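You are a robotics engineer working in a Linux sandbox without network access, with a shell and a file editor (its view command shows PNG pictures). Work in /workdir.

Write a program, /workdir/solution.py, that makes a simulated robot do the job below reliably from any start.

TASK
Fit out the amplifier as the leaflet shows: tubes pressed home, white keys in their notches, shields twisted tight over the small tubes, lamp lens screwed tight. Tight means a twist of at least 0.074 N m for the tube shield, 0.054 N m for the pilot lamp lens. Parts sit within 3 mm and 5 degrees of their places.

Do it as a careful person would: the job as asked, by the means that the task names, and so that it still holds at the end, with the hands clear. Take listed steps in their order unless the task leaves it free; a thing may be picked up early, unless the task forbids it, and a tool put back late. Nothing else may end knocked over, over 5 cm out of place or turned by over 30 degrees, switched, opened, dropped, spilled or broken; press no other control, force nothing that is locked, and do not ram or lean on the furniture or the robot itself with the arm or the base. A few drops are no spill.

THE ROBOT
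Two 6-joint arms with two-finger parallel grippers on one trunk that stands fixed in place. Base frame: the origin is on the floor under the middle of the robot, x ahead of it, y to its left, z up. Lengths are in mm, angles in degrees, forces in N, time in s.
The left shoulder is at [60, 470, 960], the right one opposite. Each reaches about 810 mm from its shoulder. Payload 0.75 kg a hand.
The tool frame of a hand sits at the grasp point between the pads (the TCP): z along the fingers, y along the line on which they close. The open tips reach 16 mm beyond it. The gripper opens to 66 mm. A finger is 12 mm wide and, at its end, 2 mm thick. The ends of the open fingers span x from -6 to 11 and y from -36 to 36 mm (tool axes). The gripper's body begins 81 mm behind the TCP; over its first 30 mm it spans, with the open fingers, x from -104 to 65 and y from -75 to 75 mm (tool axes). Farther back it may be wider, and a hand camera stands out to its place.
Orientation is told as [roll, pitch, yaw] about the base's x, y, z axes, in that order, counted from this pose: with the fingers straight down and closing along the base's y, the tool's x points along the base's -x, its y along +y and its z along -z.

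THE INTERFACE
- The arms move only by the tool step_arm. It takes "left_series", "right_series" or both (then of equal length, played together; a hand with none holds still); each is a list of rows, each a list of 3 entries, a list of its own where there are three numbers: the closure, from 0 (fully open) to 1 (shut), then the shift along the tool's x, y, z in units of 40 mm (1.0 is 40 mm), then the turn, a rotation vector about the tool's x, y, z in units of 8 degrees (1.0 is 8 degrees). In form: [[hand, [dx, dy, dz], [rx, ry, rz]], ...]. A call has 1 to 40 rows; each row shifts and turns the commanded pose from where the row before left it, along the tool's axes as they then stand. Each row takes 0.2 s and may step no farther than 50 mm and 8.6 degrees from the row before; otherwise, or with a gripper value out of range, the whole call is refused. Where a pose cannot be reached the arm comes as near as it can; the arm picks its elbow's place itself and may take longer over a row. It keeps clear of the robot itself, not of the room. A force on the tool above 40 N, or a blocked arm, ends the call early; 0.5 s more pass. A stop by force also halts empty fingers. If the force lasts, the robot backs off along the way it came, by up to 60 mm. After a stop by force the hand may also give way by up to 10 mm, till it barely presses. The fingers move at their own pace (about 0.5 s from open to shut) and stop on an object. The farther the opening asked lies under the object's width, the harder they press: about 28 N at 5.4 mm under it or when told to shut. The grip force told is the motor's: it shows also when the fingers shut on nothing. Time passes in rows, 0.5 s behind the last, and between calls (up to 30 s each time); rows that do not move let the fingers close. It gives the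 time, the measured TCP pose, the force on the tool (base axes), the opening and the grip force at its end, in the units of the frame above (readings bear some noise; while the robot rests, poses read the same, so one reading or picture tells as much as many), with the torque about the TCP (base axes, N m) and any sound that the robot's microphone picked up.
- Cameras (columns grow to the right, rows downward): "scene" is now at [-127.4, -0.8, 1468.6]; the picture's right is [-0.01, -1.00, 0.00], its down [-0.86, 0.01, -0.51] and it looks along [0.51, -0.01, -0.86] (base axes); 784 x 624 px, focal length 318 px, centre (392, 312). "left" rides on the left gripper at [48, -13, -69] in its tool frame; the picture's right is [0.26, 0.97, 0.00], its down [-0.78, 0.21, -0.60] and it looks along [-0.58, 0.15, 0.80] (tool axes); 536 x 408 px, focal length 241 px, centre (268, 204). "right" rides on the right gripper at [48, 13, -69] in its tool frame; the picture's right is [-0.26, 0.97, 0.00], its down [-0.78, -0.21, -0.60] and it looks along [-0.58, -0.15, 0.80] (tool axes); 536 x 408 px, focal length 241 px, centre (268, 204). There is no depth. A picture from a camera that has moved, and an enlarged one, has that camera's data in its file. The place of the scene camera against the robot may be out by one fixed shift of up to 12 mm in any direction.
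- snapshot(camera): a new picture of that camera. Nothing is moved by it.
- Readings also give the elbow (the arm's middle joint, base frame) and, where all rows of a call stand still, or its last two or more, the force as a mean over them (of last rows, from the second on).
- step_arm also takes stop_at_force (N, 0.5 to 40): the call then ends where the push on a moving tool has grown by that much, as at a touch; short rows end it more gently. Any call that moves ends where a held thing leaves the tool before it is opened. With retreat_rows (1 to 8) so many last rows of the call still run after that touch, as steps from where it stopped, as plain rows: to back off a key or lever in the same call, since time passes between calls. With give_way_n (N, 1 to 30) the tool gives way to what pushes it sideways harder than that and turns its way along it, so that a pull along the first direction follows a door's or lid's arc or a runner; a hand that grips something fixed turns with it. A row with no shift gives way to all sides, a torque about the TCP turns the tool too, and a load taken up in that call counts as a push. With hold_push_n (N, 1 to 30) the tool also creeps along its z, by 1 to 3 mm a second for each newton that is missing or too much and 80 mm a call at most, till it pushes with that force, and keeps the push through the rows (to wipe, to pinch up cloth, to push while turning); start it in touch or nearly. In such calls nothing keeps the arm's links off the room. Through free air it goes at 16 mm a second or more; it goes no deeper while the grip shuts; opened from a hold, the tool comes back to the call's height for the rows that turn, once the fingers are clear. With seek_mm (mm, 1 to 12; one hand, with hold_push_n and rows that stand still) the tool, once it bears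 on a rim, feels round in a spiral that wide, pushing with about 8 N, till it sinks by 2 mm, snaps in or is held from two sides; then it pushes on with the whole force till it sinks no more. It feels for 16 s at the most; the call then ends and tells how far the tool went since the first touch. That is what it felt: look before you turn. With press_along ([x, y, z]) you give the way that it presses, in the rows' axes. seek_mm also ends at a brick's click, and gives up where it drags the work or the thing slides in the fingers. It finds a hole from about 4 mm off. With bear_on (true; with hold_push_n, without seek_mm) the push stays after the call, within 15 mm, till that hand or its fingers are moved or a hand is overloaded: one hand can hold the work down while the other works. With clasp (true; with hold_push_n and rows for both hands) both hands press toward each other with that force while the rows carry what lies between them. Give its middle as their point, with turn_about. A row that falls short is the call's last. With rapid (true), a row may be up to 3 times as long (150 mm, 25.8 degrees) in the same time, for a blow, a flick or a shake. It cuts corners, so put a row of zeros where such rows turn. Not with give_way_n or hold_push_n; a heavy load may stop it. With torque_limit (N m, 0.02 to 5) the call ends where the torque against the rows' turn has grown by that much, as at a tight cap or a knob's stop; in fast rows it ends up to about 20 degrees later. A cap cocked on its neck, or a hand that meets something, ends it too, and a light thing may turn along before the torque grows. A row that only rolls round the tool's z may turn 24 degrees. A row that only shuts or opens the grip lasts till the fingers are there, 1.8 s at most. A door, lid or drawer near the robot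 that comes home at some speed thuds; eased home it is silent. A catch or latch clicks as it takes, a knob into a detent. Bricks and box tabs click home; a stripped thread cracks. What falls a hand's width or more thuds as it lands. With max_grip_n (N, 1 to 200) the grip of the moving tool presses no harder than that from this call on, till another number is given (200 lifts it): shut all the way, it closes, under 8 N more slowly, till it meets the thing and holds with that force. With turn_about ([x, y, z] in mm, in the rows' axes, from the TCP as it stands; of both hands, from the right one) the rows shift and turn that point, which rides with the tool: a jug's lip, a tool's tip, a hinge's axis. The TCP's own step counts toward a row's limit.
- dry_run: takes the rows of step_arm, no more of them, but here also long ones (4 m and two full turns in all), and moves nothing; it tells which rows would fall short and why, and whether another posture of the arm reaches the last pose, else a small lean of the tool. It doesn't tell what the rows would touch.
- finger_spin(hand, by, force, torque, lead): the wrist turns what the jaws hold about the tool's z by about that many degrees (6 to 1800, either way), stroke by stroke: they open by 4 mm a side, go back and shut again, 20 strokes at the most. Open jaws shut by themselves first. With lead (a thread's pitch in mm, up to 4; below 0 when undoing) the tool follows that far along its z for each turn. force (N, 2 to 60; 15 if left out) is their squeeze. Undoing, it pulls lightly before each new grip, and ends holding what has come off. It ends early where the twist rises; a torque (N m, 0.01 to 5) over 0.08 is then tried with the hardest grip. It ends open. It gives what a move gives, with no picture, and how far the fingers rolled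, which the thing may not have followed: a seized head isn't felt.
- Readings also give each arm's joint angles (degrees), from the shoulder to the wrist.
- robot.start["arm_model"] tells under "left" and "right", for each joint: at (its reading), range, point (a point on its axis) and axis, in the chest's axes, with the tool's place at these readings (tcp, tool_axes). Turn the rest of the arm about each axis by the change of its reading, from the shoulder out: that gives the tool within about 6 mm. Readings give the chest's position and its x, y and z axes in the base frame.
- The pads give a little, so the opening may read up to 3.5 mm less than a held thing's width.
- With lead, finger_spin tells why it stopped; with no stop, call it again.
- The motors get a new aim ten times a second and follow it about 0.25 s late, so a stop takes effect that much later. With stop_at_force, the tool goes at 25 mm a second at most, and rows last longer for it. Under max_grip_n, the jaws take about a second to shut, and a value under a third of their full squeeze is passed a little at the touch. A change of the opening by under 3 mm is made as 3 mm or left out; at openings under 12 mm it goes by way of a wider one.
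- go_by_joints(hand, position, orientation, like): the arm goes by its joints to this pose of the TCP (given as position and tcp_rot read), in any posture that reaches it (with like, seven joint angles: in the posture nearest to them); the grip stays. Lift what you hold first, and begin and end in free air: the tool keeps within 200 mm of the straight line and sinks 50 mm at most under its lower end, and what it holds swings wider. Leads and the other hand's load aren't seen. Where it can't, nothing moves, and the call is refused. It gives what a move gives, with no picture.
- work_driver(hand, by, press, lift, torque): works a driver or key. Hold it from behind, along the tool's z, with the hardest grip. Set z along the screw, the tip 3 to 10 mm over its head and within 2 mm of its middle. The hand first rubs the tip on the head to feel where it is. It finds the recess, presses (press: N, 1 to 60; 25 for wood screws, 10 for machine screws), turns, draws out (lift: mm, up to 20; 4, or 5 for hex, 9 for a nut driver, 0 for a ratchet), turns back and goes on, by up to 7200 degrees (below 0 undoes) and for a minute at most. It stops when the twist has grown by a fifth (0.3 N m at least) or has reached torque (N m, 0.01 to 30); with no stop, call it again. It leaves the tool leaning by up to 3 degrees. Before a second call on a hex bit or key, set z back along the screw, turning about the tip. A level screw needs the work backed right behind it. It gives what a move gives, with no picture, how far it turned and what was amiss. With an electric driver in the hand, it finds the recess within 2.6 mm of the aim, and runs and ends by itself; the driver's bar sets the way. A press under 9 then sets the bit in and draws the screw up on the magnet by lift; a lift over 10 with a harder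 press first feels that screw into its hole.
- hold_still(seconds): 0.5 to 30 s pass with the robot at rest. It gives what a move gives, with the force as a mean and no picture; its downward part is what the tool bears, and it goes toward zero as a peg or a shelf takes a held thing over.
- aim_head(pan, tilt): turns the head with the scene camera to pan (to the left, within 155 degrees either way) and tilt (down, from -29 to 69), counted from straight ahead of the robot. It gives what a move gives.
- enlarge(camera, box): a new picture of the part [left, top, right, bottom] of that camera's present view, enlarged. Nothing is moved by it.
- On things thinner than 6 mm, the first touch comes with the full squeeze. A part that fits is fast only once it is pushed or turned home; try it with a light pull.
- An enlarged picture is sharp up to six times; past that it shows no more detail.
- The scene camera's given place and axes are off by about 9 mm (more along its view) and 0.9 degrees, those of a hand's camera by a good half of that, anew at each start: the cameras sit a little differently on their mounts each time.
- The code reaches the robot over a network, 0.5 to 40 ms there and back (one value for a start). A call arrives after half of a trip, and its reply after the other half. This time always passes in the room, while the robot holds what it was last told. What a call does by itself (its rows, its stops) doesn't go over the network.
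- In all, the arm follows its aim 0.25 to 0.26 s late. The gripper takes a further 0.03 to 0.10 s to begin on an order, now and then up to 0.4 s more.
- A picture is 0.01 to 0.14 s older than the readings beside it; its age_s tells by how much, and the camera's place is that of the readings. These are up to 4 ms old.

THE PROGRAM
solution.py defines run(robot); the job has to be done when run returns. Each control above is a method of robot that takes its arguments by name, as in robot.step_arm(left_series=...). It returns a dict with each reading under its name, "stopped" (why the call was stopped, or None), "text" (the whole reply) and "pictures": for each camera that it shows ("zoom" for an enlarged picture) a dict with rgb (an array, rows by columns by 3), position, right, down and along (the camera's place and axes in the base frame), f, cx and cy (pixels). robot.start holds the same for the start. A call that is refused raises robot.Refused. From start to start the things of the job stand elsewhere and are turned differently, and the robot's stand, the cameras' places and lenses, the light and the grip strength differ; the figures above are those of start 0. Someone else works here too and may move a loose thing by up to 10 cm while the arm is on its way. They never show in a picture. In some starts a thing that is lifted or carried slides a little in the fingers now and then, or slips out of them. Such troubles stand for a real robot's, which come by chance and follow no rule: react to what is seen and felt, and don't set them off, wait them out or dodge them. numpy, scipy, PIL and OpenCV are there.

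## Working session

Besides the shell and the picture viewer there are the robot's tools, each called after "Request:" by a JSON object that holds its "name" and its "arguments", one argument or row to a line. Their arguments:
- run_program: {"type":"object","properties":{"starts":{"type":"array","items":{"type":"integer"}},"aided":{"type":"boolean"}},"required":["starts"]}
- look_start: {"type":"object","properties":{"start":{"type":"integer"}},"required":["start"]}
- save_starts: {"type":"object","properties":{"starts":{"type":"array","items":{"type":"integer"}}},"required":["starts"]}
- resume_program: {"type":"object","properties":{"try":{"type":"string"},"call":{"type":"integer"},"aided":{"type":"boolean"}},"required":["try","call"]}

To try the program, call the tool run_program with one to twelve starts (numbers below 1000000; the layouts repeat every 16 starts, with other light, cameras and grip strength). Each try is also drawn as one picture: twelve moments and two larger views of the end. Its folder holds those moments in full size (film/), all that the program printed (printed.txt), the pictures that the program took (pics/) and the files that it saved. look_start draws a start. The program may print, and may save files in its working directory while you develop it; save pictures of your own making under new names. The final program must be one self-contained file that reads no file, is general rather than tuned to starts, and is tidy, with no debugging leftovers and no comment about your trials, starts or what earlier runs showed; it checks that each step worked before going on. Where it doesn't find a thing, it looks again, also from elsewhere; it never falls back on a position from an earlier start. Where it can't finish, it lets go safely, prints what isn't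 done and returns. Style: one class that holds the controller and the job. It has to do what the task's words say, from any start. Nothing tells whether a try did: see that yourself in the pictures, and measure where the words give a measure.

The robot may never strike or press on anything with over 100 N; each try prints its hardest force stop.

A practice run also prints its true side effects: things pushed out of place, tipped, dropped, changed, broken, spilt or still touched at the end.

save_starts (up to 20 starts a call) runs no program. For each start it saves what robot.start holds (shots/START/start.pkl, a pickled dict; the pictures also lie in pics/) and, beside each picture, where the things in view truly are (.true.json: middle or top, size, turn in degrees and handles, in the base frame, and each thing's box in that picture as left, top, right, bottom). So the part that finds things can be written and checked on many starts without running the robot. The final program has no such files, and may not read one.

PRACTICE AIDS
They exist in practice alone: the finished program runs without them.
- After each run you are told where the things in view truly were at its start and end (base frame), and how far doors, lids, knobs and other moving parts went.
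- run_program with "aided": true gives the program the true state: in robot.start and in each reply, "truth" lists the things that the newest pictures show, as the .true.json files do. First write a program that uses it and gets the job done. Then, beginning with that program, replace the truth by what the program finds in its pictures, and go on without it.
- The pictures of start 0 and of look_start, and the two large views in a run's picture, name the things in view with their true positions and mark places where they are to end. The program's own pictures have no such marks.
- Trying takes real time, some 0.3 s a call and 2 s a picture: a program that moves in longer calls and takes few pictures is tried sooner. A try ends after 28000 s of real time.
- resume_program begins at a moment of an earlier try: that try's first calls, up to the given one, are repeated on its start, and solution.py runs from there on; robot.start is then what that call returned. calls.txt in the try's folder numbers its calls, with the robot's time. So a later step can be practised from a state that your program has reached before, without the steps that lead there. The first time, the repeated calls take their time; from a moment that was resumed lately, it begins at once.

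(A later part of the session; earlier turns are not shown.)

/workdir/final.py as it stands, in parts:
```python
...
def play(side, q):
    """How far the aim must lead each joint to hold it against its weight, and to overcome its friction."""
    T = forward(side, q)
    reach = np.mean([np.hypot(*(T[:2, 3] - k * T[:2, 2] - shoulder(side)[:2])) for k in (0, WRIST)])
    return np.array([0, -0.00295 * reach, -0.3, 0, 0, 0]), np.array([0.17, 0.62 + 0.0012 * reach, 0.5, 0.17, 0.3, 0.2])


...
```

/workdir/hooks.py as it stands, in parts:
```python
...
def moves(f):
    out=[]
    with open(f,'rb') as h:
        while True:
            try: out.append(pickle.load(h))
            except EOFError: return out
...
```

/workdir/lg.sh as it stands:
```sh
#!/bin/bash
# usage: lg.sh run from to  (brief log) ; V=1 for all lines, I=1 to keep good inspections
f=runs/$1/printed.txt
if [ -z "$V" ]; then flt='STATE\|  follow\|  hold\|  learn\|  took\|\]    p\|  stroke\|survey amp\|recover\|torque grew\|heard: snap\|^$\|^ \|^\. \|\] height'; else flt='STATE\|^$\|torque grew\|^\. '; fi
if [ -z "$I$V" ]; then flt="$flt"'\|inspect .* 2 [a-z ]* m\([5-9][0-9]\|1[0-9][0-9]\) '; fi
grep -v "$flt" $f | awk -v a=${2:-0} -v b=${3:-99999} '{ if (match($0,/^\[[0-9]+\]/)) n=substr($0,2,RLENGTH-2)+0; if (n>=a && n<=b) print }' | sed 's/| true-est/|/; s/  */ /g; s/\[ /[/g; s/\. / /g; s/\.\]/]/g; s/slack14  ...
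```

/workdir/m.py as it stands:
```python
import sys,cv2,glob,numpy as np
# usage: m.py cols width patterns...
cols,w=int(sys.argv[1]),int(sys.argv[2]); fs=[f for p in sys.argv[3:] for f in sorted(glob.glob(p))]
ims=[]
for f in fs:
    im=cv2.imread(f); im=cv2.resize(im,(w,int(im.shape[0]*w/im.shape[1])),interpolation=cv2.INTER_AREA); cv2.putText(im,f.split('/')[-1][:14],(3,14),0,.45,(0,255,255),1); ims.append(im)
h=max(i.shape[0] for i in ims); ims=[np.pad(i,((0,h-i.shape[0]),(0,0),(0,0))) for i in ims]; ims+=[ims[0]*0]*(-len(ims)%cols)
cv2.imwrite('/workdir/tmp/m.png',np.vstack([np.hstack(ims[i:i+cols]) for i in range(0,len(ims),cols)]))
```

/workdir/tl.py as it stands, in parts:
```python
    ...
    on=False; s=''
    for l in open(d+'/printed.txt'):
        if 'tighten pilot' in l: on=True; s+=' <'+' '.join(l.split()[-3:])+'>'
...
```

View /workdir/tmp/m.png

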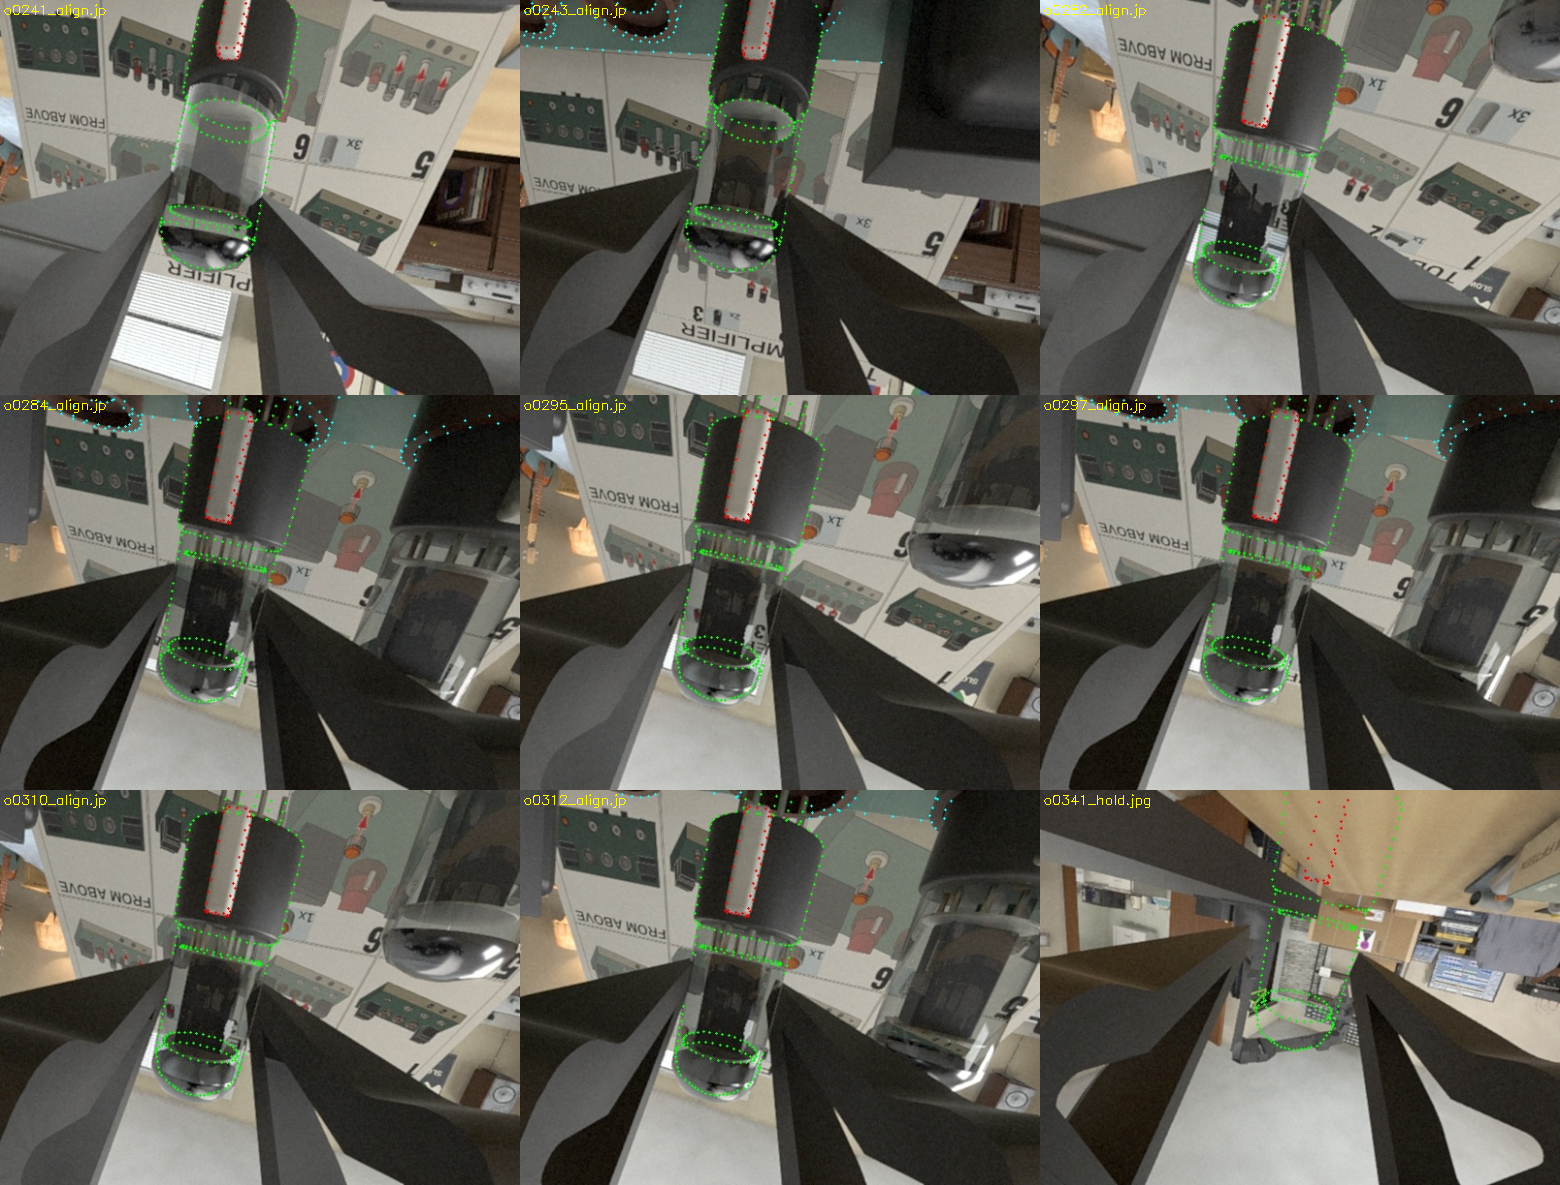

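```bash
cd /workdir && cat tmp/mv.py; ./py tmp/mv.py 050_start54 283 326; sed -n 320,334p runs/050_start54/calls.txt; ls runs/050_start54/film
```

```text
from hooks import *
np.set_printoptions(precision=2)
for m in moves(f'runs/{sys.argv[1]}/moves.pkl'):
    if int(sys.argv[2])<=m['n']<=int(sys.argv[3]):
        print(m['n'],'F' if m['free'] else '-','go',(m['tg'][-1]-m['q0'])[:3],'err',(m['q']-m['tg'][-1])[:3],'aim',(m['aims'][-2]-m['tg'][-1])[:3],'L',m['L'][:,1:3].ravel(),'miss',m['miss'][:3].round(1),np.round(m['F']))
283 F go [ 0.07  6.49 -0.49] err [ 0.03  0.7  -0.4 ] aim [ 0.14 -0.34 -0.94] L [ 0.21 -0.19  0.05 -0.14] miss [-0.6  0.3 -7.3] [ 2. -3. -2.]
285 F go [ 0.08  0.06 -0.28] err [-0.04  0.01  0.07] aim [ 0.13 -0.52 -0.88] L [ 0.03 -0.19  0.05 -0.08] miss [ 0.3  0.7 -0.6] [ 2. -4. -2.]
286 F go [ 0.04 -0.01 -0.07] err [-0.   -0.05  0.75] aim [ 0.14 -2.95 -0.89] L [ 0.03 -0.19  0.05 -0.09] miss [-0.8  0.6 -3.4] [ 6. -8.  0.]
287 F go [ 0.    0.05 -0.75] err [-0.   -0.15  0.74] aim [ 0.01 -0.52 -1.  ] L [ 0.03 -0.19  0.05 -0.2 ] miss [-1.3  0.4 -3.4] [-2.  1.  1.]
288 F go [ 0.    0.15 -0.74] err [-0.01 -0.07  0.18] aim [ 0.05 -0.49 -1.11] L [ 0.07 -0.19  0.05 -0.31] miss [ 0.1  0.7 -0.1] [ 0.  0. -0.]
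289 - go [ 0.01  1.68 -0.68] err [-0.09 -0.06 -0.8 ] aim [ 0.02 -0.47 -1.14] L [ 0.08 -0.19  0.05 -0.34] miss [ 1.5 -0.7  4.9] [-4.  4.  1.]
290 F go [ 0.    0.12 -0.04] err [-0.04  0.71 -1.3 ] aim [ 0.    0.9  -0.62] L [ 0.08 -0.19  0.05 -0.34] miss [ 1.8 -1.3  0.8] [-5.  4. 11.]
291 F go [ 0.68  0.32 -0.85] err [-0.02 -0.35 -0.34] aim [ 0.14  0.55 -0.76] L [ 0.08 -0.19  0.05 -0.34] miss [ 0.8 -0.1  5.7] [-9. 13.  6.]
292 F go [-0.   -4.02  0.3 ] err [ 0.    0.92 -2.73] aim [-0.03 -3.35 -1.14] L [ 0.08 -0.19  0.05 -0.34] miss [ 2.1 -2.2  5.4] [-3.  7. -0.]
296 F go [ 0.67  5.5  -3.68] err [-0.11 -0.29  1.21] aim [ 0.14 -0.47 -0.73] L [ 0.08 -0.19 -0.18  0.07] miss [-0.8  1.6 -4.8] [ 2. -4. -2.]
298 F go [-0.26 -0.37  0.66] err [-0.12 -0.36  0.43] aim [-0.2  -3.58  0.01] L [ 0.16 -0.19 -0.18 -0.11] miss [0.4 0.9 1. ] [-4.  4.  0.]
299 F go [ 0.12  0.36 -0.43] err [-0.09  0.24 -0.37] aim [ 0.16 -0.4  -0.91] L [ 0.16 -0.26 -0.08 -0.11] miss [ 0.8  0.5 -1.4] [ 5. -4. -3.]
300 F go [ 0.09 -0.24  0.37] err [ 0.17 -0.38  0.16] aim [ 0.18 -3.49 -0.06] L [ 0.09 -0.26 -0.08 -0.05] miss [-2.1 -1.4  2. ] [-2.  5.  0.]
301 F go [-0.17  0.38 -0.16] err [-0.03  0.06 -0.8 ] aim [-0.18 -0.46 -0.85] L [ 0.09 -0.28  0.01 -0.05] miss [ 0.6 -0.9  3. ] [-3.  5. -0.]
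302 F go [ 0.03 -0.06  0.8 ] err [ 0.13 -0.01 -1.07] aim [ 0.15 -3.39 -0.08] L [ 0.08 -0.28  0.01  0.07] miss [-0.2 -2.8  6.4] [-4.  5.  1.]
303 F go [-0.13  0.01  1.07] err [-0.03  0.97 -0.97] aim [-0.17 -0.47  0.08] L [ 0.08 -0.12  0.01  0.07] miss [ 0.4  0.5 -6.9] [ 7. -8. -2.]
304 - go [0.03 0.63 0.47] err [-0.03 -0.41 -0.16] aim [ 0.11 -0.72  0.22] L [-0.16  0.02  0.01  0.07] miss [ 0.3 -0.4  4.6] [-3.  2. -0.]
305 F go [ 0.    0.12 -0.04] err [-0.03  0.02 -0.19] aim [ 0.    0.65 -0.22] L [-0.16  0.02  0.01  0.07] miss [ 0.2 -0.3  0.7] [-2.  2.  8.]
306 F go [ 0.59  1.68 -3.14] err [-0.16 -1.67  2.04] aim [ 0.12  0.3  -0.35] L [-0.16  0.02  0.01  0.07] miss [-0.4  1.4  6.4] [-2.  4.  3.]
307 F go [-0.   -3.93  0.11] err [-0.1   0.24 -0.01] aim [-0.02 -3.39 -0.73] L [-0.16  0.02  0.01  0.07] miss [ 0.8  1.7 -3.4] [ 2. -4. -2.]
311 F go [ 0.02  3.68 -0.12] err [ 0.03 -0.4  -0.01] aim [ 0.12 -0.72 -0.73] L [-0.16  0.02 -0.05  0.07] miss [-0.9 -1.   2.9] [-1.  2. -1.]
313 F go [-0.01  0.86 -0.12] err [-0.02 -0.05 -0.54] aim [-0.17 -0.62 -0.73] L [-0.06  0.02 -0.05  0.07] miss [ 0.4 -0.8  3.1] [ 0. -1. -2.]
314 F go [0.02 0.05 0.54] err [-0.09  0.03 -0.58] aim [ 0.11 -0.61  0.22] L [-0.05  0.02 -0.05  0.15] miss [0.8 0.1 1.7] [-1.  2. -1.]
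315 F go [ 0.09 -0.03  0.58] err [-0.13 -0.12 -1.16] aim [ 0.13 -3.45  0.31] L [-0.06  0.11 -0.05  0.15] miss [ 1.9 -1.2  7.6] [-4.  6.  1.]
316 F go [0.13 0.12 1.16] err [-0.11  0.24 -0.68] aim [ 0.16 -0.62  0.49] L [-0.06  0.29 -0.02  0.15] miss [1.3 0.7 0.3] [-3.  5. -0.]
317 F go [ 0.11 -0.24  0.68] err [-0.08 -0.49  0.24] aim [ 0.18 -3.42  0.59] L [-0.12  0.39 -0.02  0.15] miss [ 0.3 -0.3  4. ] [-4.  5.  1.]
318 F go [ 0.08  0.49 -0.24] err [-0.05  0.07 -0.86] aim [ 0.2  -0.68 -0.65] L [-0.12  0.35  0.11  0.15] miss [ 1.1 -0.6  4. ] [-5.  5.  2.]
319 - go [0.05 1.54 0.35] err [-0.05 -1.13 -0.44] aim [ 0.14 -0.69  0.55] L [-0.14  0.35  0.11  0.28] miss [ 1.6 -2.1 16.5] [-4.  5.  2.]
320 F go [ 0.    0.11 -0.03] err [ 0.02 -0.05 -0.31] aim [ 0.    0.67 -0.01] L [-0.14  0.35  0.11  0.28] miss [-0.8 -1.   0.5] [-5.  7.  4.]
322 F go [-0.   -3.96  0.17] err [ 0.02 -1.84 -2.07] aim [-0.02 -3.3  -0.52] L [-0.14  0.35  0.11  0.28] miss [ 1.8 -2.5 35.4] [-2.  4. -0.]
320 410.6 s step_arm
321 413.7 s step_arm
322 415.5 s step_arm
323 416.9 s go_by_joints
324 418.3 s go_by_joints
325 419.7 s go_by_joints
326 421.1 s go_by_joints
327 422.5 s go_by_joints
328 423.8 s go_by_joints
329 424.9 s hold_still
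330 424.9 s snapshot
331 424.9 s enlarge
332 424.9 s enlarge
333 429.2 s step_arm
334 430.6 s go_by_joints
00_0s.png
01_21s.png
02_44s.png
03_66s.png
04_95s.png
05_124s.png
06_145s.png
07_187s.png
08_232s.png
09_297s.png
10_367s.png
11_442s.png
```

View /workdir/runs/050_start54/film.png

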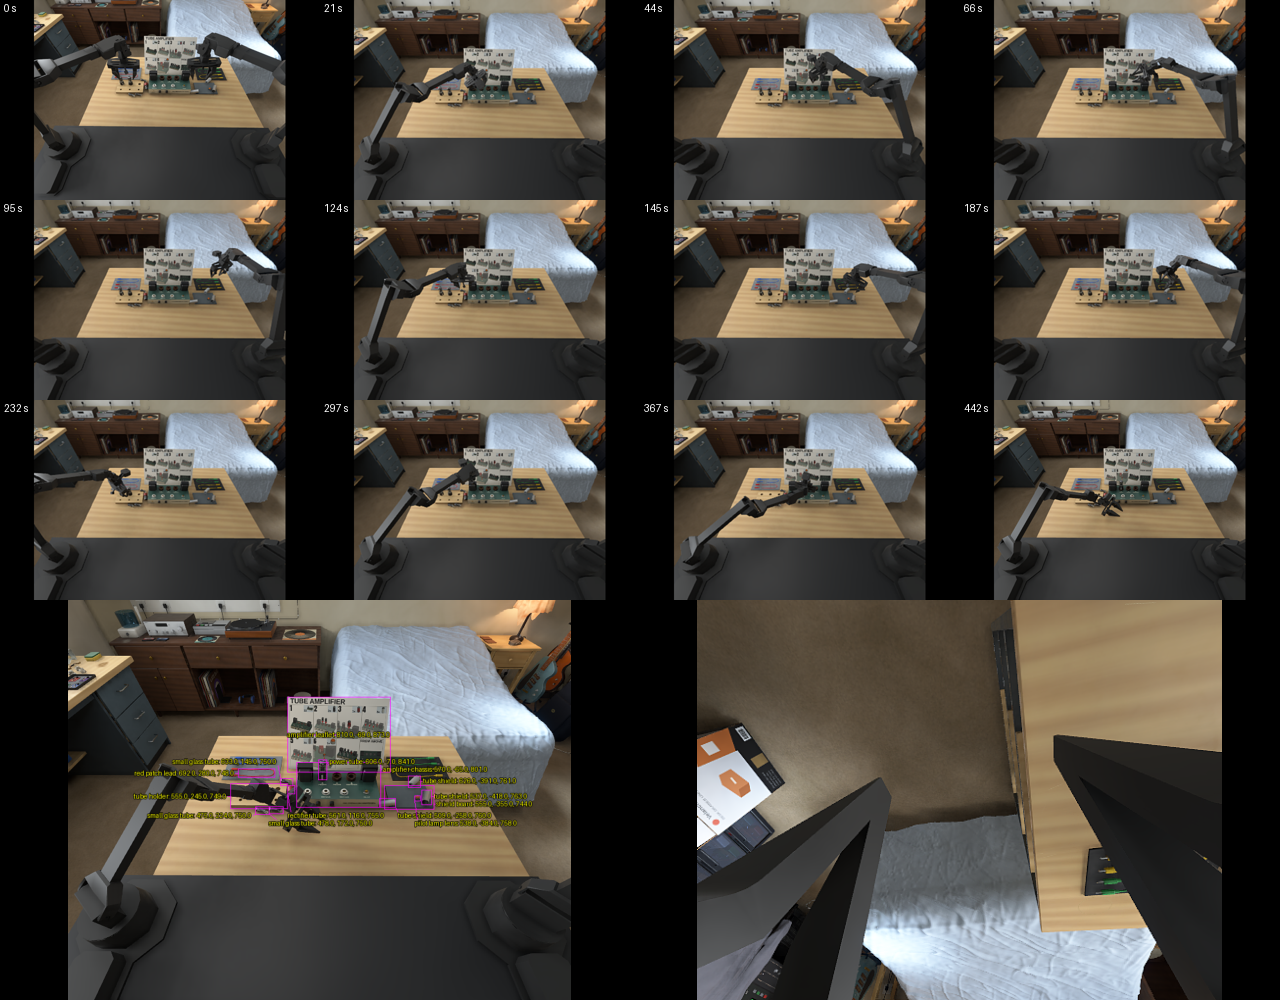

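```bash
cd /workdir && V=1 W=170 ./lg.sh 050_start51 546 668; ./py tmp/mv.py 050_start51 644 667; ./py m.py 3 520 'runs/050_start51/o05[6-9]*_align*' 'runs/050_start51/o06[45]*_align*' 'runs/050_start51/o09[7-9]*_height*'
```

```text
[546] inspect [469 347 751] 2 small m69 l39 [459 347 749] tilt90 
[546] take small left cost 4/4 depth9 beta80 -> seat
[550] follow m0.48/197 [-0.1 1 -0.2] 
[552] follow m0.41/197 [-0.2 -0.4 -0.7] 
[557] took F[1.3 -1.1 -0.6] M[0.06, 0.12, -0.04] w19.2 g32.7 [0.8 0 0.2 -0.1 0.1 -0.2]
[564] hold 23 26 26 [0.2 0.6 0 0.8 -0 0 ] 
[564] learn left m0.00 n0 None
[566] hold 25 28 21 [-0.1 0.8 0 1.1 0.1 -0 ] 
[566] learn left m0.45 n294 [0.3 -0.1 0.2 0.1 0.2 0.1]
[573] p0 [1.2 -2.3 6.9 -0.4 -0.3 0 ] F[-1.1 1.6 0.8] M[-0.05, -0.06, 0.03] w19.2 g33.7
[574] p8 [1.6 -2.3 6.7 -0.7 -0.1 0 ] F[-6.2 7.1 12.6] M[0.04, 0.04, 0.03] w19.2 g32.9
[578] hold 24 24 24 [0.4 0.3 0.2 0.2 -0 0 ] 
[578] learn left m0.52 n77 None
[580] hold 22 23 24 [-0.1 -0 -0.1 -0.2 0 -0 ] 
[580] learn left m0.42 n292 [0.1 0.4 0.4 0.1 0.2 -0 ]
[587] p0 [1 -2.6 7.2 -0.4 -0.7 0.1] F[2.3 -4.6 1.7] M[-0.06, 0.03, 0.03] w19.2 g33.5
[588] p8 [1.5 -2.7 7.1 -0.6 -0.7 0.1] F[-4.9 4.4 12.1] M[0.04, 0.08, 0.01] w19.2 g33.0
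[589] stop: step_arm stopped in row 2 (left hand): it sank and bears again, or is held from two sides; the commanded pose is now th
[589] seek 6 [3.6 0.1 1.7 0.5 0.1 0 ]
[590] p15 [3.6 0.1 1.6 0.2 0.2 0 ] F[-2.5 0.1 5.9] M[0.01, -0.04, 0.08] w19.2 g33.2
[591] p22 [3.4 0.2 0.7 -0.4 0.5 -0.1] F[1.3 -1.6 12.7] M[-0.06, -0.08, 0.1] w19.2 g33.1
[592] heard: snap
[592] p29 [3 0.7 -0 0 0.4 -0.2] F[4.3 -5 17.9] M[0.16, -0.41, 0.01] w19.2 g32.7
[593] p0 [1.7 1 0.7 0.6 0.5 -1 ] F[14.2 -15.9 -15.2] M[0.13, -0.17, -0.08] w19.2 g32.7
[595] take shield right cost 2/16 depth6 beta70 -> stand
[605] follow m0.71/104 [-0 0.2 0.4] 
[607] follow m0.68/102 [0.2 -0.1 0.3] 
[613] took F[-3.4 -2.5 -1.1] M[0.13, -0.04, 0.03] w25.4 g32.7 [0.8 0 -0.6 -0.1 0.1 -0 ]
[620] hold 30 28 28 [0.2 -0.2 0.2 0.1 -0.1 0 ] 
[635] inspect [371 1 770] 2 shield m52 [371 1 770] tilt0 
[635] take shield left cost 0/2 depth0 beta10 -> seat
[643] follow m0.53/152 [0.3 0.1 0.1] 
[645] follow m0.61/152 [0 0 0.4] 
[650] took F[-0.7 0.2 -1.5] M[-0.02, 0.0, -0.03] w25.4 g32.9 [-0.8 0 -1.7 0.3 0.3 -0.1]
[653] hold 53 53 54 [-0.3 0.3 0.5 0.1 0.1 0 ] 
[653] learn left m0.59 n282 [-0.1 -0.1 0.4 0.2 0 0.1]
[655] hold 60 60 60 [-0.1 -0.2 0.1 -0.2 -0.1 -0 ] 
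[655] learn left m0.62 n227 [0.6 -0.4 -0 -0.1 -0.2 0 ]
[658] heard: pop
[658] p0 [-1.6 0.6 12.8 0.1 0.2 -0 ] F[-4.5 2.7 -1.8] M[-0.1, -0.07, 0.03] w25.4 g33.4
[667] take shield right cost 4/7 depth7 beta80 -> seat
644 F go [0.19 3.81 3.84] err [ 0.07  0.06 -0.26] aim [ 0.26 -0.35  0.27] L [0.03 0.07 0.58 0.1 ] miss [-0.9 -0.4  0.6] [-3.  6. -0.]
646 F go [-0.15  0.28 -0.12] err [-0.12 -0.26  0.09] aim [-0.23 -0.37 -0.7 ] L [0.01 0.11 0.58 0.1 ] miss [1.1 0.4 2.2] [-3.  4. -0.]
647 F go [ 0.12  0.26 -0.09] err [-0.02  0.05 -0.18] aim [ 0.24 -0.3  -0.71] L [0.08 0.11 0.58 0.09] miss [0.3 0.2 0.4] [-3.  6. -1.]
648 - go [0.01 1.82 0.92] err [ 0.    0.32 -0.13] aim [ 0.07 -0.31  0.31] L [0.06 0.11 0.58 0.11] miss [-0.8  0.9 -2.6] [-2.  4. -2.]
650 F go [ 0.03 -5.13 -3.91] err [0.16 0.52 0.15] aim [ 0.13 -2.41 -0.69] L [0.06 0.11 0.58 0.11] miss [-2.1  0.5 -6. ] [-1.  0. -2.]
654 F go [-0.13 -0.89  4.01] err [-0.03  0.67  0.06] aim [-0.21 -2.48  0.31] L [0.06 0.11 0.45 0.09] miss [-0.8  1.2 -7. ] [-0.  2. -2.]
656 F go [ 0.08 -0.29 -0.07] err [-0.01  0.1   0.16] aim [ 0.25 -2.65 -0.71] L [0.06 0.1  0.28 0.09] miss [ 0.1 -0.1 -1.7] [ 6. -4.  0.]
657 F go [ 0.01 -0.1  -0.16] err [ 0.01  0.05 -0.36] aim [ 0.13 -2.67 -0.73] L [0.06 0.1  0.26 0.07] miss [-0.2 -0.1  1.3] [ 2. -2.  1.]
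658 - go [-0.03  2.45  5.29] err [ 0.03 -0.3   0.19] aim [-0.04 -0.29  0.3 ] L [0.06 0.1  0.24 0.12] miss [-1.5  0.5  1.8] [-4.  3. -2.]
660 - go [0.   0.8  0.34] err [-0.01  0.05  0.4 ] aim [ 0.   -0.29  0.3 ] L [0.06 0.1  0.24 0.12] miss [-2.   1.  -2.7] [-0. -1. -1.]
661 - go [-0.24 -0.46  0.37] err [0.19 0.34 0.06] aim [-0.2  -2.68  0.3 ] L [0.06 0.1  0.24 0.12] miss [-1.7 -2.  -3.6] [ 2. -3. -2.]
662 - go [ 0.32  0.5  -1.62] err [-0.04 -0.11  0.09] aim [ 0.25 -0.29 -0.68] L [0.06 0.1  0.24 0.12] miss [-1.   0.9  0.4] [ 2.  0. -0.]
663 - go [-0.51 -0.79  1.6 ] err [0.23 0.06 0.49] aim [-0.2  -2.68  0.3 ] L [0.06 0.1  0.24 0.12] miss [-2.6 -2.  -3.1] [-2. -1. -2.]
664 - go [ 0.36  0.91 -2.3 ] err [-0.06 -0.23  0.28] aim [ 0.25 -0.29 -0.68] L [0.06 0.1  0.24 0.12] miss [-1.9  1.7  0.5] [-5.  4. -2.]
665 - go [-0.24 -0.27  0.64] err [-0.12  0.26 -0.28] aim [-0.2  -2.69  0.3 ] L [0.06 0.1  0.24 0.12] miss [ 0.9  0.6 -1.1] [ 4. -3. -0.]
667 F go [ 0.02 -3.41 -7.34] err [ 0.05  0.08 -0.2 ] aim [ 0.11 -2.69 -0.68] L [0.06 0.1  0.24 0.12] miss [-0.5 -0.8  0.2] [-3.  1. -2.]
```

View /workdir/tmp/m.png

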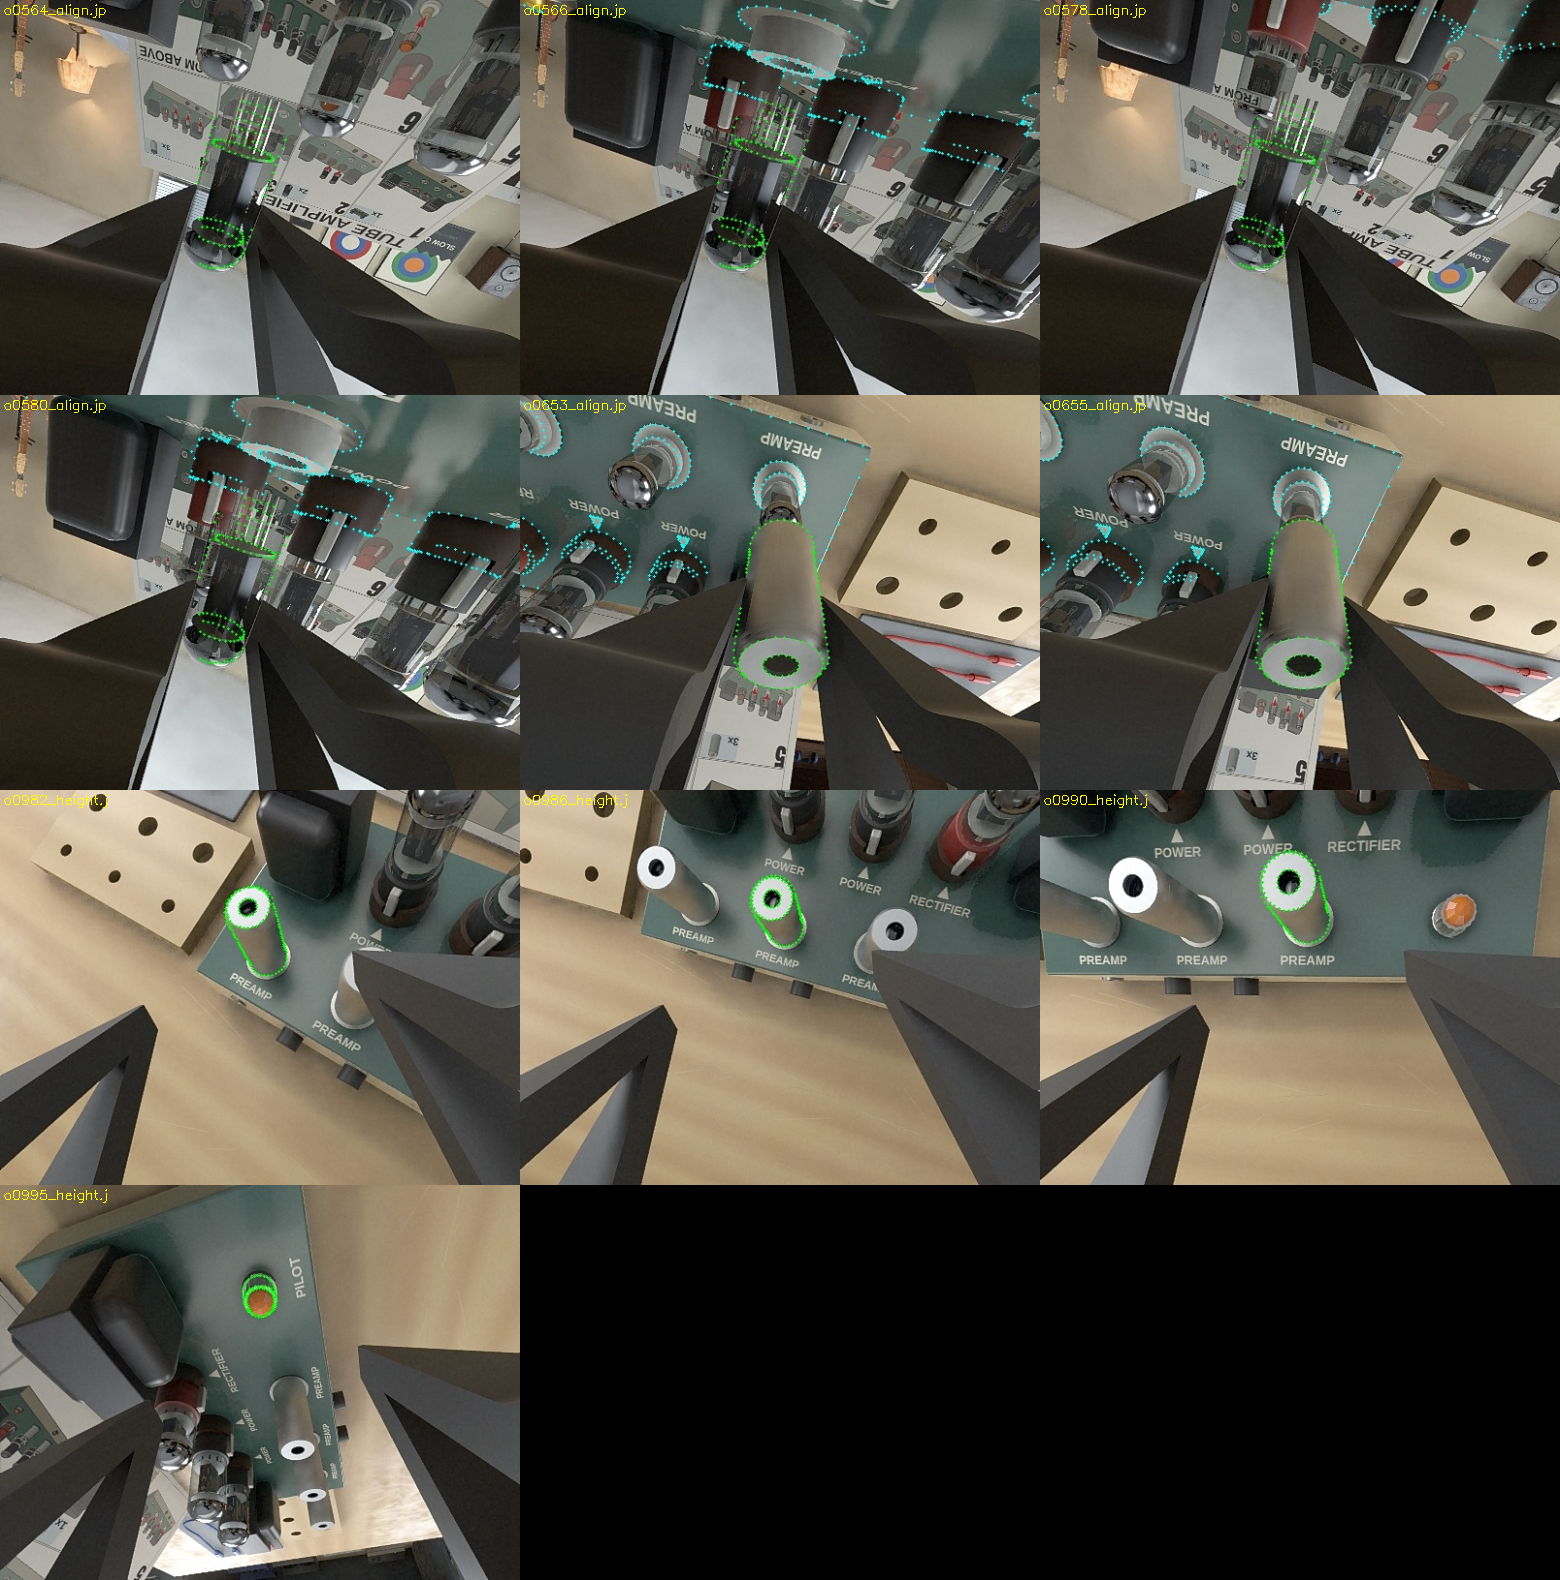

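```bash
cd /workdir && grep -c "heard: pop" runs/04[0-5]_start*/printed.txt runs/050_start*/printed.txt | grep -v ":0"; cat runs/04[0-5]_start*/printed.txt runs/050_start*/printed.txt | grep -c "tighten tube shield"; cat > tmp/stops.py <<'E'
from hooks import *
import glob
np.set_printoptions(precision=2)
rows=[]; st=[]
for f in sorted(glob.glob('runs/04[25]_start*/moves.pkl')+glob.glob('runs/050_start*/moves.pkl')):
    M=moves(f); log=open(f.replace('moves.pkl','printed.txt')).read()
    seeks=[int(x) for x in re.findall(r'\[(\d+)\]   seek',log)]
    for a,b in zip(M,M[1:]):
        if b['free'] and not b['push'] and not b['stop'] and not a['stop'] and b['n']-a['n']>=1 and not any(a['n']<s<b['n'] for s in seeks):
            rows.append([b['q'][2],np.abs(b['tg'][-1]-b['q0']).max(),*b['miss'][:3],np.hypot(*b['F'][:2]),b['q'][4]])
        if a['side']==b['side'] and b['n']-a['n']<=3 and (a['stop'] or any(a['n']<s<b['n'] for s in seeks)):
            sag=play(a['side'],a['q0'])[0]
            kind='seek' if not a['stop'] else 'torque' if 'torque' in a['stop'] else 'force'
            if kind=='seek' or kind=='force': print(f[5:16],a['n'],kind,'push',a['push'],'lead-sag',(a['aims'][-1]-a['q']-sag)[1:3],'next push',b['push'],'go',(b['tg'][-1]-b['q0'])[1:3],'err',(b['q']-b['tg'][-1])[1:3],'Fz',b['F'][2])
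            else: st.append([*(b['q']-b['tg'][-1])[1:3],b['miss'][2]])
print('torque',np.mean(st,0),np.std(st,0))
R=np.array(rows)
for lo,hi in zip((20,30,35,40,45,50,60,80,100),(30,35,40,45,50,60,80,100,180)):
    r=R[(R[:,0]>=lo)&(R[:,0]<hi)]
    if len(r): print(lo,hi,len(r),'rms xy %.1f z %.1f'%(np.sqrt((r[:,2:4]**2).sum(1).mean()),np.sqrt((r[:,4]**2).mean())),'F',np.percentile(r[:,5],[50,90,100]))
E
./py tmp/stops.py | awk '/seek/ && /push 0 lead/ {n++; if (n>4) next} {print}' | cut -c1-150
```

```text
runs/042_start16/printed.txt:1
runs/042_start18/printed.txt:1
runs/045_start24/printed.txt:1
runs/050_start51/printed.txt:1
runs/050_start55/printed.txt:1
73
042_start16 789 seek push 0 lead-sag [-0.08  0.23] next push 0 go [-12.57   5.33] err [0.17 0.13] Fz 0.5
042_start17 692 seek push 8 lead-sag [2.39 0.18] next push 15 go [ 0.14 -0.03] err [-0.14  0.05] Fz 7.1
042_start17 1051 seek push 0 lead-sag [-0.34  0.09] next push 0 go [-5.72 -4.42] err [ 2.15 -0.62] Fz -1.0
042_start18 791 seek push 0 lead-sag [-0.23  0.16] next push 0 go [-5.07 -4.75] err [ 0.15 -0.01] Fz -0.4
042_start19 940 seek push 0 lead-sag [-0.2   0.13] next push 0 go [-4.69 -4.93] err [ 0.61 -0.15] Fz -1.3
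045_start24 986 force push 0 lead-sag [ 0.33 -0.24] next push 0 go [-3.35 -7.04] err [ 1.31 -1.31] Fz 0.2
045_start25 404 seek push 8 lead-sag [2.31 0.41] next push 15 go [ 0.12 -0.01] err [-0.12 -0.28] Fz 6.4
045_start31 707 force push 9 lead-sag [-1.96  5.54] next push 0 go [-7.18 -1.82] err [-1.64 -0.51] Fz -1.1
050_start49 532 seek push 8 lead-sag [2.72 0.49] next push 15 go [0.06 0.07] err [-0.14  0.17] Fz 10.6
050_start49 797 seek push 8 lead-sag [2.98 0.24] next push 15 go [ 0.11 -0.01] err [-0.12  0.31] Fz 7.6
050_start50 477 seek push 8 lead-sag [2.63 0.74] next push 15 go [0.1  0.01] err [-0.1  0. ] Fz 5.6
050_start51 588 seek push 8 lead-sag [2.58 0.06] next push 15 go [ 0.14 -0.06] err [-0.16  0.11] Fz 5.9
050_start54 320 seek push 8 lead-sag [2.71 0.6 ] next push 0 go [-3.96  0.17] err [-1.84 -2.07] Fz -0.5
050_start55 571 seek push 8 lead-sag [2.68 0.87] next push 0 go [-0.  0.] err [-0.68 -1.18] Fz -3.6
050_start62 650 seek push 8 lead-sag [2.59 0.21] next push 0 go [-5.09  1.22] err [-0.86 -0.08] Fz -0.2
torque [ 0.3   0.08 -3.75] [0.56 0.91 2.89]
20 30 14 rms xy 3.5 z 4.4 F [ 6.72 11.04 11.5 ]
30 35 23 rms xy 1.4 z 4.1 F [7.06 9.06 9.71]
35 40 114 rms xy 1.3 z 4.5 F [ 5.29  9.01 11.87]
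40 45 270 rms xy 1.4 z 3.5 F [ 5.03  8.8  13.85]
45 50 537 rms xy 1.3 z 2.5 F [ 4.39  7.96 11.31]
50 60 825 rms xy 1.3 z 2.1 F [3.8  6.86 9.54]
60 80 1211 rms xy 1.7 z 2.2 F [2.82 5.78 8.44]
80 100 885 rms xy 2.0 z 1.9 F [1.93 4.34 8.07]
100 180 378 rms xy 1.3 z 1.1 F [1.36 2.95 4.82]
```

```bash
cd /workdir && for r in 042_start16 042_start18 045_start24 050_start55; do echo == $r; grep -v "STATE\|  hold\|  follow" runs/$r/printed.txt | grep -B4 -A3 "heard: pop" | cut -c1-150; done; for s in 62 49 50 52 53 55; do echo == $s; W=130 ./lg.sh 050_start$s | grep -i "trouble\|REFUSED\|seek\|AMP\|check_key\|force\|drag\|slid\|REJECT" | sed 's/check_key \[.* \([-0-9.]*\) *\]/key \1/' | tr '\n' ';' | cut -c1-900; echo; done
```

```text
== 042_start16
[507] take shield right cost 0/2 depth4 beta50 camv slack14 -> seat
[524]   took F[ 6.1 -0.6 -0.3] M[0.02, 0.11, 0.12] w25.6 g32.8 [ 0.5 -0.   0.8 -0.2 -0.3  0.1]
[530]   learn right m0.55 n52 None
[532]   learn right m0.54 n114 None
[539]   heard: pop
[539]    p0 [-1.5 -1.6  8.6 -0.4  0.5 -0.1] F[ 0.  -0.5 -0.6] M[0.02, -0.03, 0.03] w25.6 g33.0
[540]   heard: snap
[555] height tube shield 1 0.6 m0.47/153 | true-est [-0.  -0.5  0.3] tilt 0/0
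== 042_start18
Trouble: the left power tube does not sit on its seat
[960] recover
[969] survey amp [523.8 -29.8] -0.4 [array([496., 293.]), array([ 501., -320.])]
[969] take power tube left cost 1/2 depth2 beta30 camv slack14 -> seat
[982]   heard: pop
[982]   took F[-4.1  3.8 -1.4] M[-0.12, -0.08, 0.02] w27.0 g30.9 [-0.6  1.6 -4.2  0.6  0.3 -0.1]
[985]   learn left m0.61 n224 [ 0.3 -0.3  0.4 -0.1  0.  -0. ]
[987]   learn left m0.54 n154 [ 0.2 -0.6 -0.   0.1 -0.  -0.1]
== 045_start24
[603] take shield right cost 5/9 depth6 beta70 cam^ slack14 -> seat
[620]   took F[-0.5 -0.7 -1.1] M[-0.05, -0.06, 0.02] w25.3 g32.8 [ 2.   0.   1.7  0.1 -0.4 -0.2]
[626]   learn right m0.68 n54 None
[628]   learn right m0.72 n58 None
[633]   heard: pop
[633]    p0 [-0.6 -0.5  7.5 -0.   0.1 -0.1] F[ 4.1  5.1 -0.9] M[0.04, 0.07, 0.02] w25.3 g32.9
[634]   heard: snap
[646] height tube shield 1 1.2 m0.61/157 | true-est [-0.3 -0.2 -0.3] tilt 0/0
== 050_start55
[571]    p8 [ 2.5  1.5  8.1  0.6 -0.7 -0.2] F[ 2.8  0.8 15.2] M[-0.19, 0.17, 0.11] w27.0 g33.0
[572]   stop: step_arm stopped in row 2 (right hand): it sank and bears again, or is held from two sides; the commanded pose is now t
[572]   heard: snap
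[572]   seek 4 [ 1.8  1.9 -1.8  0.4  0.4  0.8]
[573]   heard: pop
[573]    p0 [ 5.6  6.6 13.2  1.3 -0.6  0.4] F[ 2.1  0.8 -3.6] M[-0.06, 0.07, 0.07] w27.0 g32.0
[582] check_key [ 0.2 -0.   0.   0.   0.   2.6] False 
[586] height rectifier tube None m0.09/204 
== 62
[273] key -1.1 True ;[273] slide left cost 11 [14.3 -24.8 0 ];[293] slid [8.3 -16.2 0.3 -0.4 -0.3 -2.9];[348] inspect [432 368 756] 2 small m19 [404 372 766] tilt5 REJECT ;[375] inspect [465 179 779] 2 small m14 [413 210 767] tilt25 REJECT ;[388] inspect [413 225 750] 2 small m4 [407 218 769] tilt0 REJECT ;[471] key -1.6 True ;[551] key -1.1 True ;[651] seek 17 [3.1 -0.5 5.5 -0.3 -0.7 -0.5];Trouble: the small 3 does not go onto its seat;[981] seek 11 [1.7 0 0.3 0.1 -1.1 -0.3];[994] tighten pilot lamp lens right 120 tilt10;The amplifier is fitted out.;[1075] END t 1566.3 cpu 205 troubles 1 [];

== 49
[212] inspect [627 247 755] 2 shield m2 [623 254 768] tilt36 REJECT ;[272] key 0 True ;[362] key  True ;[362] slide left cost 21 [14.3 24.8 0 ];[382] slid [9.5 16.7 0.5 0.9 -0.5 -1 ];[533] seek 4 [3.3 -0.9 1.2 -0.5 -0 0.4];[543] key 2.3 False ;Trouble: the rectifier is not on its seat;[625] key -0.4 True ;[652] slide left cost 8 [-14.3 -24.8 0 ];[668] slid [-8.4 -14.6 0.6 -0.1 -0.7 1.5];[722] slide left cost 9 [-24.8 -14.3 0 ];[742] slid [-19.4 -5.1 0.7 0.2 -0.9 -2.2];[798] seek 6 [-1.9 0.5 1.1 -0.4 -0.7 0.1];[1093] seek 16 [0.8 1.9 0.3 -0.2 -0.8 -0.7];[1106] tighten pilot lamp lens right 120 tilt10;The amplifier is fitted out.;[1185] END t 1710.8 cpu 251 troubles 1 [];

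== 50
[270] key -0.2 True ;[314] key -1.2 True ;[352] key -1.2 True ;[403] slide left cost 13 [14.3 24.8 0 ];[424] slid [9.8 11.8 0.2 0 -1.1 -0.5];[478] seek 3 [-1.5 -0.1 1.7 -0 -0.5 -0.1];[746] seek 18 [1.3 9.5 4.1 0.9 -1.4 -0.1];[757] seek 18 [1.9 9.8 -3.1 0.2 -1.9 -0.2];[772] seek 18 [-1.5 16.4 -0.9 0.5 -1.2 1.1];Trouble: the pilot lamp lens does not go onto its seat;[824] seek 18 [2.1 -0.3 2.3 1.2 -0.2 0.5];[839] tighten pilot lamp lens right 120 tilt10;The amplifier is fitted out.;[915] END t 1328.4 cpu 148 troubles 1 [];

== 52
[259] key -0.1 True ;[296] key -0.1 True ;[339] key -0.4 True ;[389] slide left cost 9 [24.8 14.3 0 ];[409] slid [20.5 5.6 -0.1 0.1 -0 1.1];Trouble: the shield is no longer where it was;[532] inspect [419 -430 754] 2 shield m-6 [386 -370 778] tilt0 REJECT ;[832] seek 14 [1.7 -0.1 1.1 0.7 -0.9 -0.3];[846] tighten pilot lamp lens right 110 tilt30;The amplifier is fitted out.;[930] END t 1328.3 cpu 163 troubles 1 [];

== 53
[238] key 0.6 True ;[281] key -0.3 True ;[319] key -1.3 True ;Trouble: no free way for the arm;Trouble: no free way for the arm;[737] seek 16 [2 0.8 0.7 1 -0.8 0.1];[752] tighten pilot lamp lens right 90 tilt30;The amplifier is fitted out.;[851] END t 1208.3 cpu 132 troubles 2 [];

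== 55
[234] key -1.7 True ;[316] key -0.6 True ;[316] slide left cost 17 [-28.6 0 0 ];[345] slid [-23.6 1.8 1 -0 -0.6 -0.2];[406] inspect [521 299 778] 2 small m12 [475 299 787] tilt28 REJECT ;[421] inspect [632 155 755] 2 shield m5 l4 [677 179 756] tilt83 REJECT ;[572] seek 4 [1.8 1.9 -1.8 0.4 0.4 0.8];[582] key 2.6 False ;Trouble: the rectifier is not on its seat;[607] inspect [601 -139 834] 2 rectifier m24 l54 [563 -158 808] tilt100 REJECT ;[626] inspect [644 343 757] 2 rectifier m15 [669 333 782] tilt26 REJECT ;[724] key  True ;[759] slide left cost 11 [28.6 0 0 ];[780] slid [22.9 -2.2 0.7 -0.1 -0.8 0.6];[792] inspect [461 321 748] 2 REJECT ;[818] inspect [456 185 748] 2 small m10 [444 175 768] tilt17 REJECT ;[1192] seek 11 [1.4 0.8 1.2 0.3 -0.9 -0.1];[1206] tighten pilot lamp lens right 120 tilt10;The amplifier is fitted out.;[1285] END t 1784.4 cpu 268 troubles 1 [];
```

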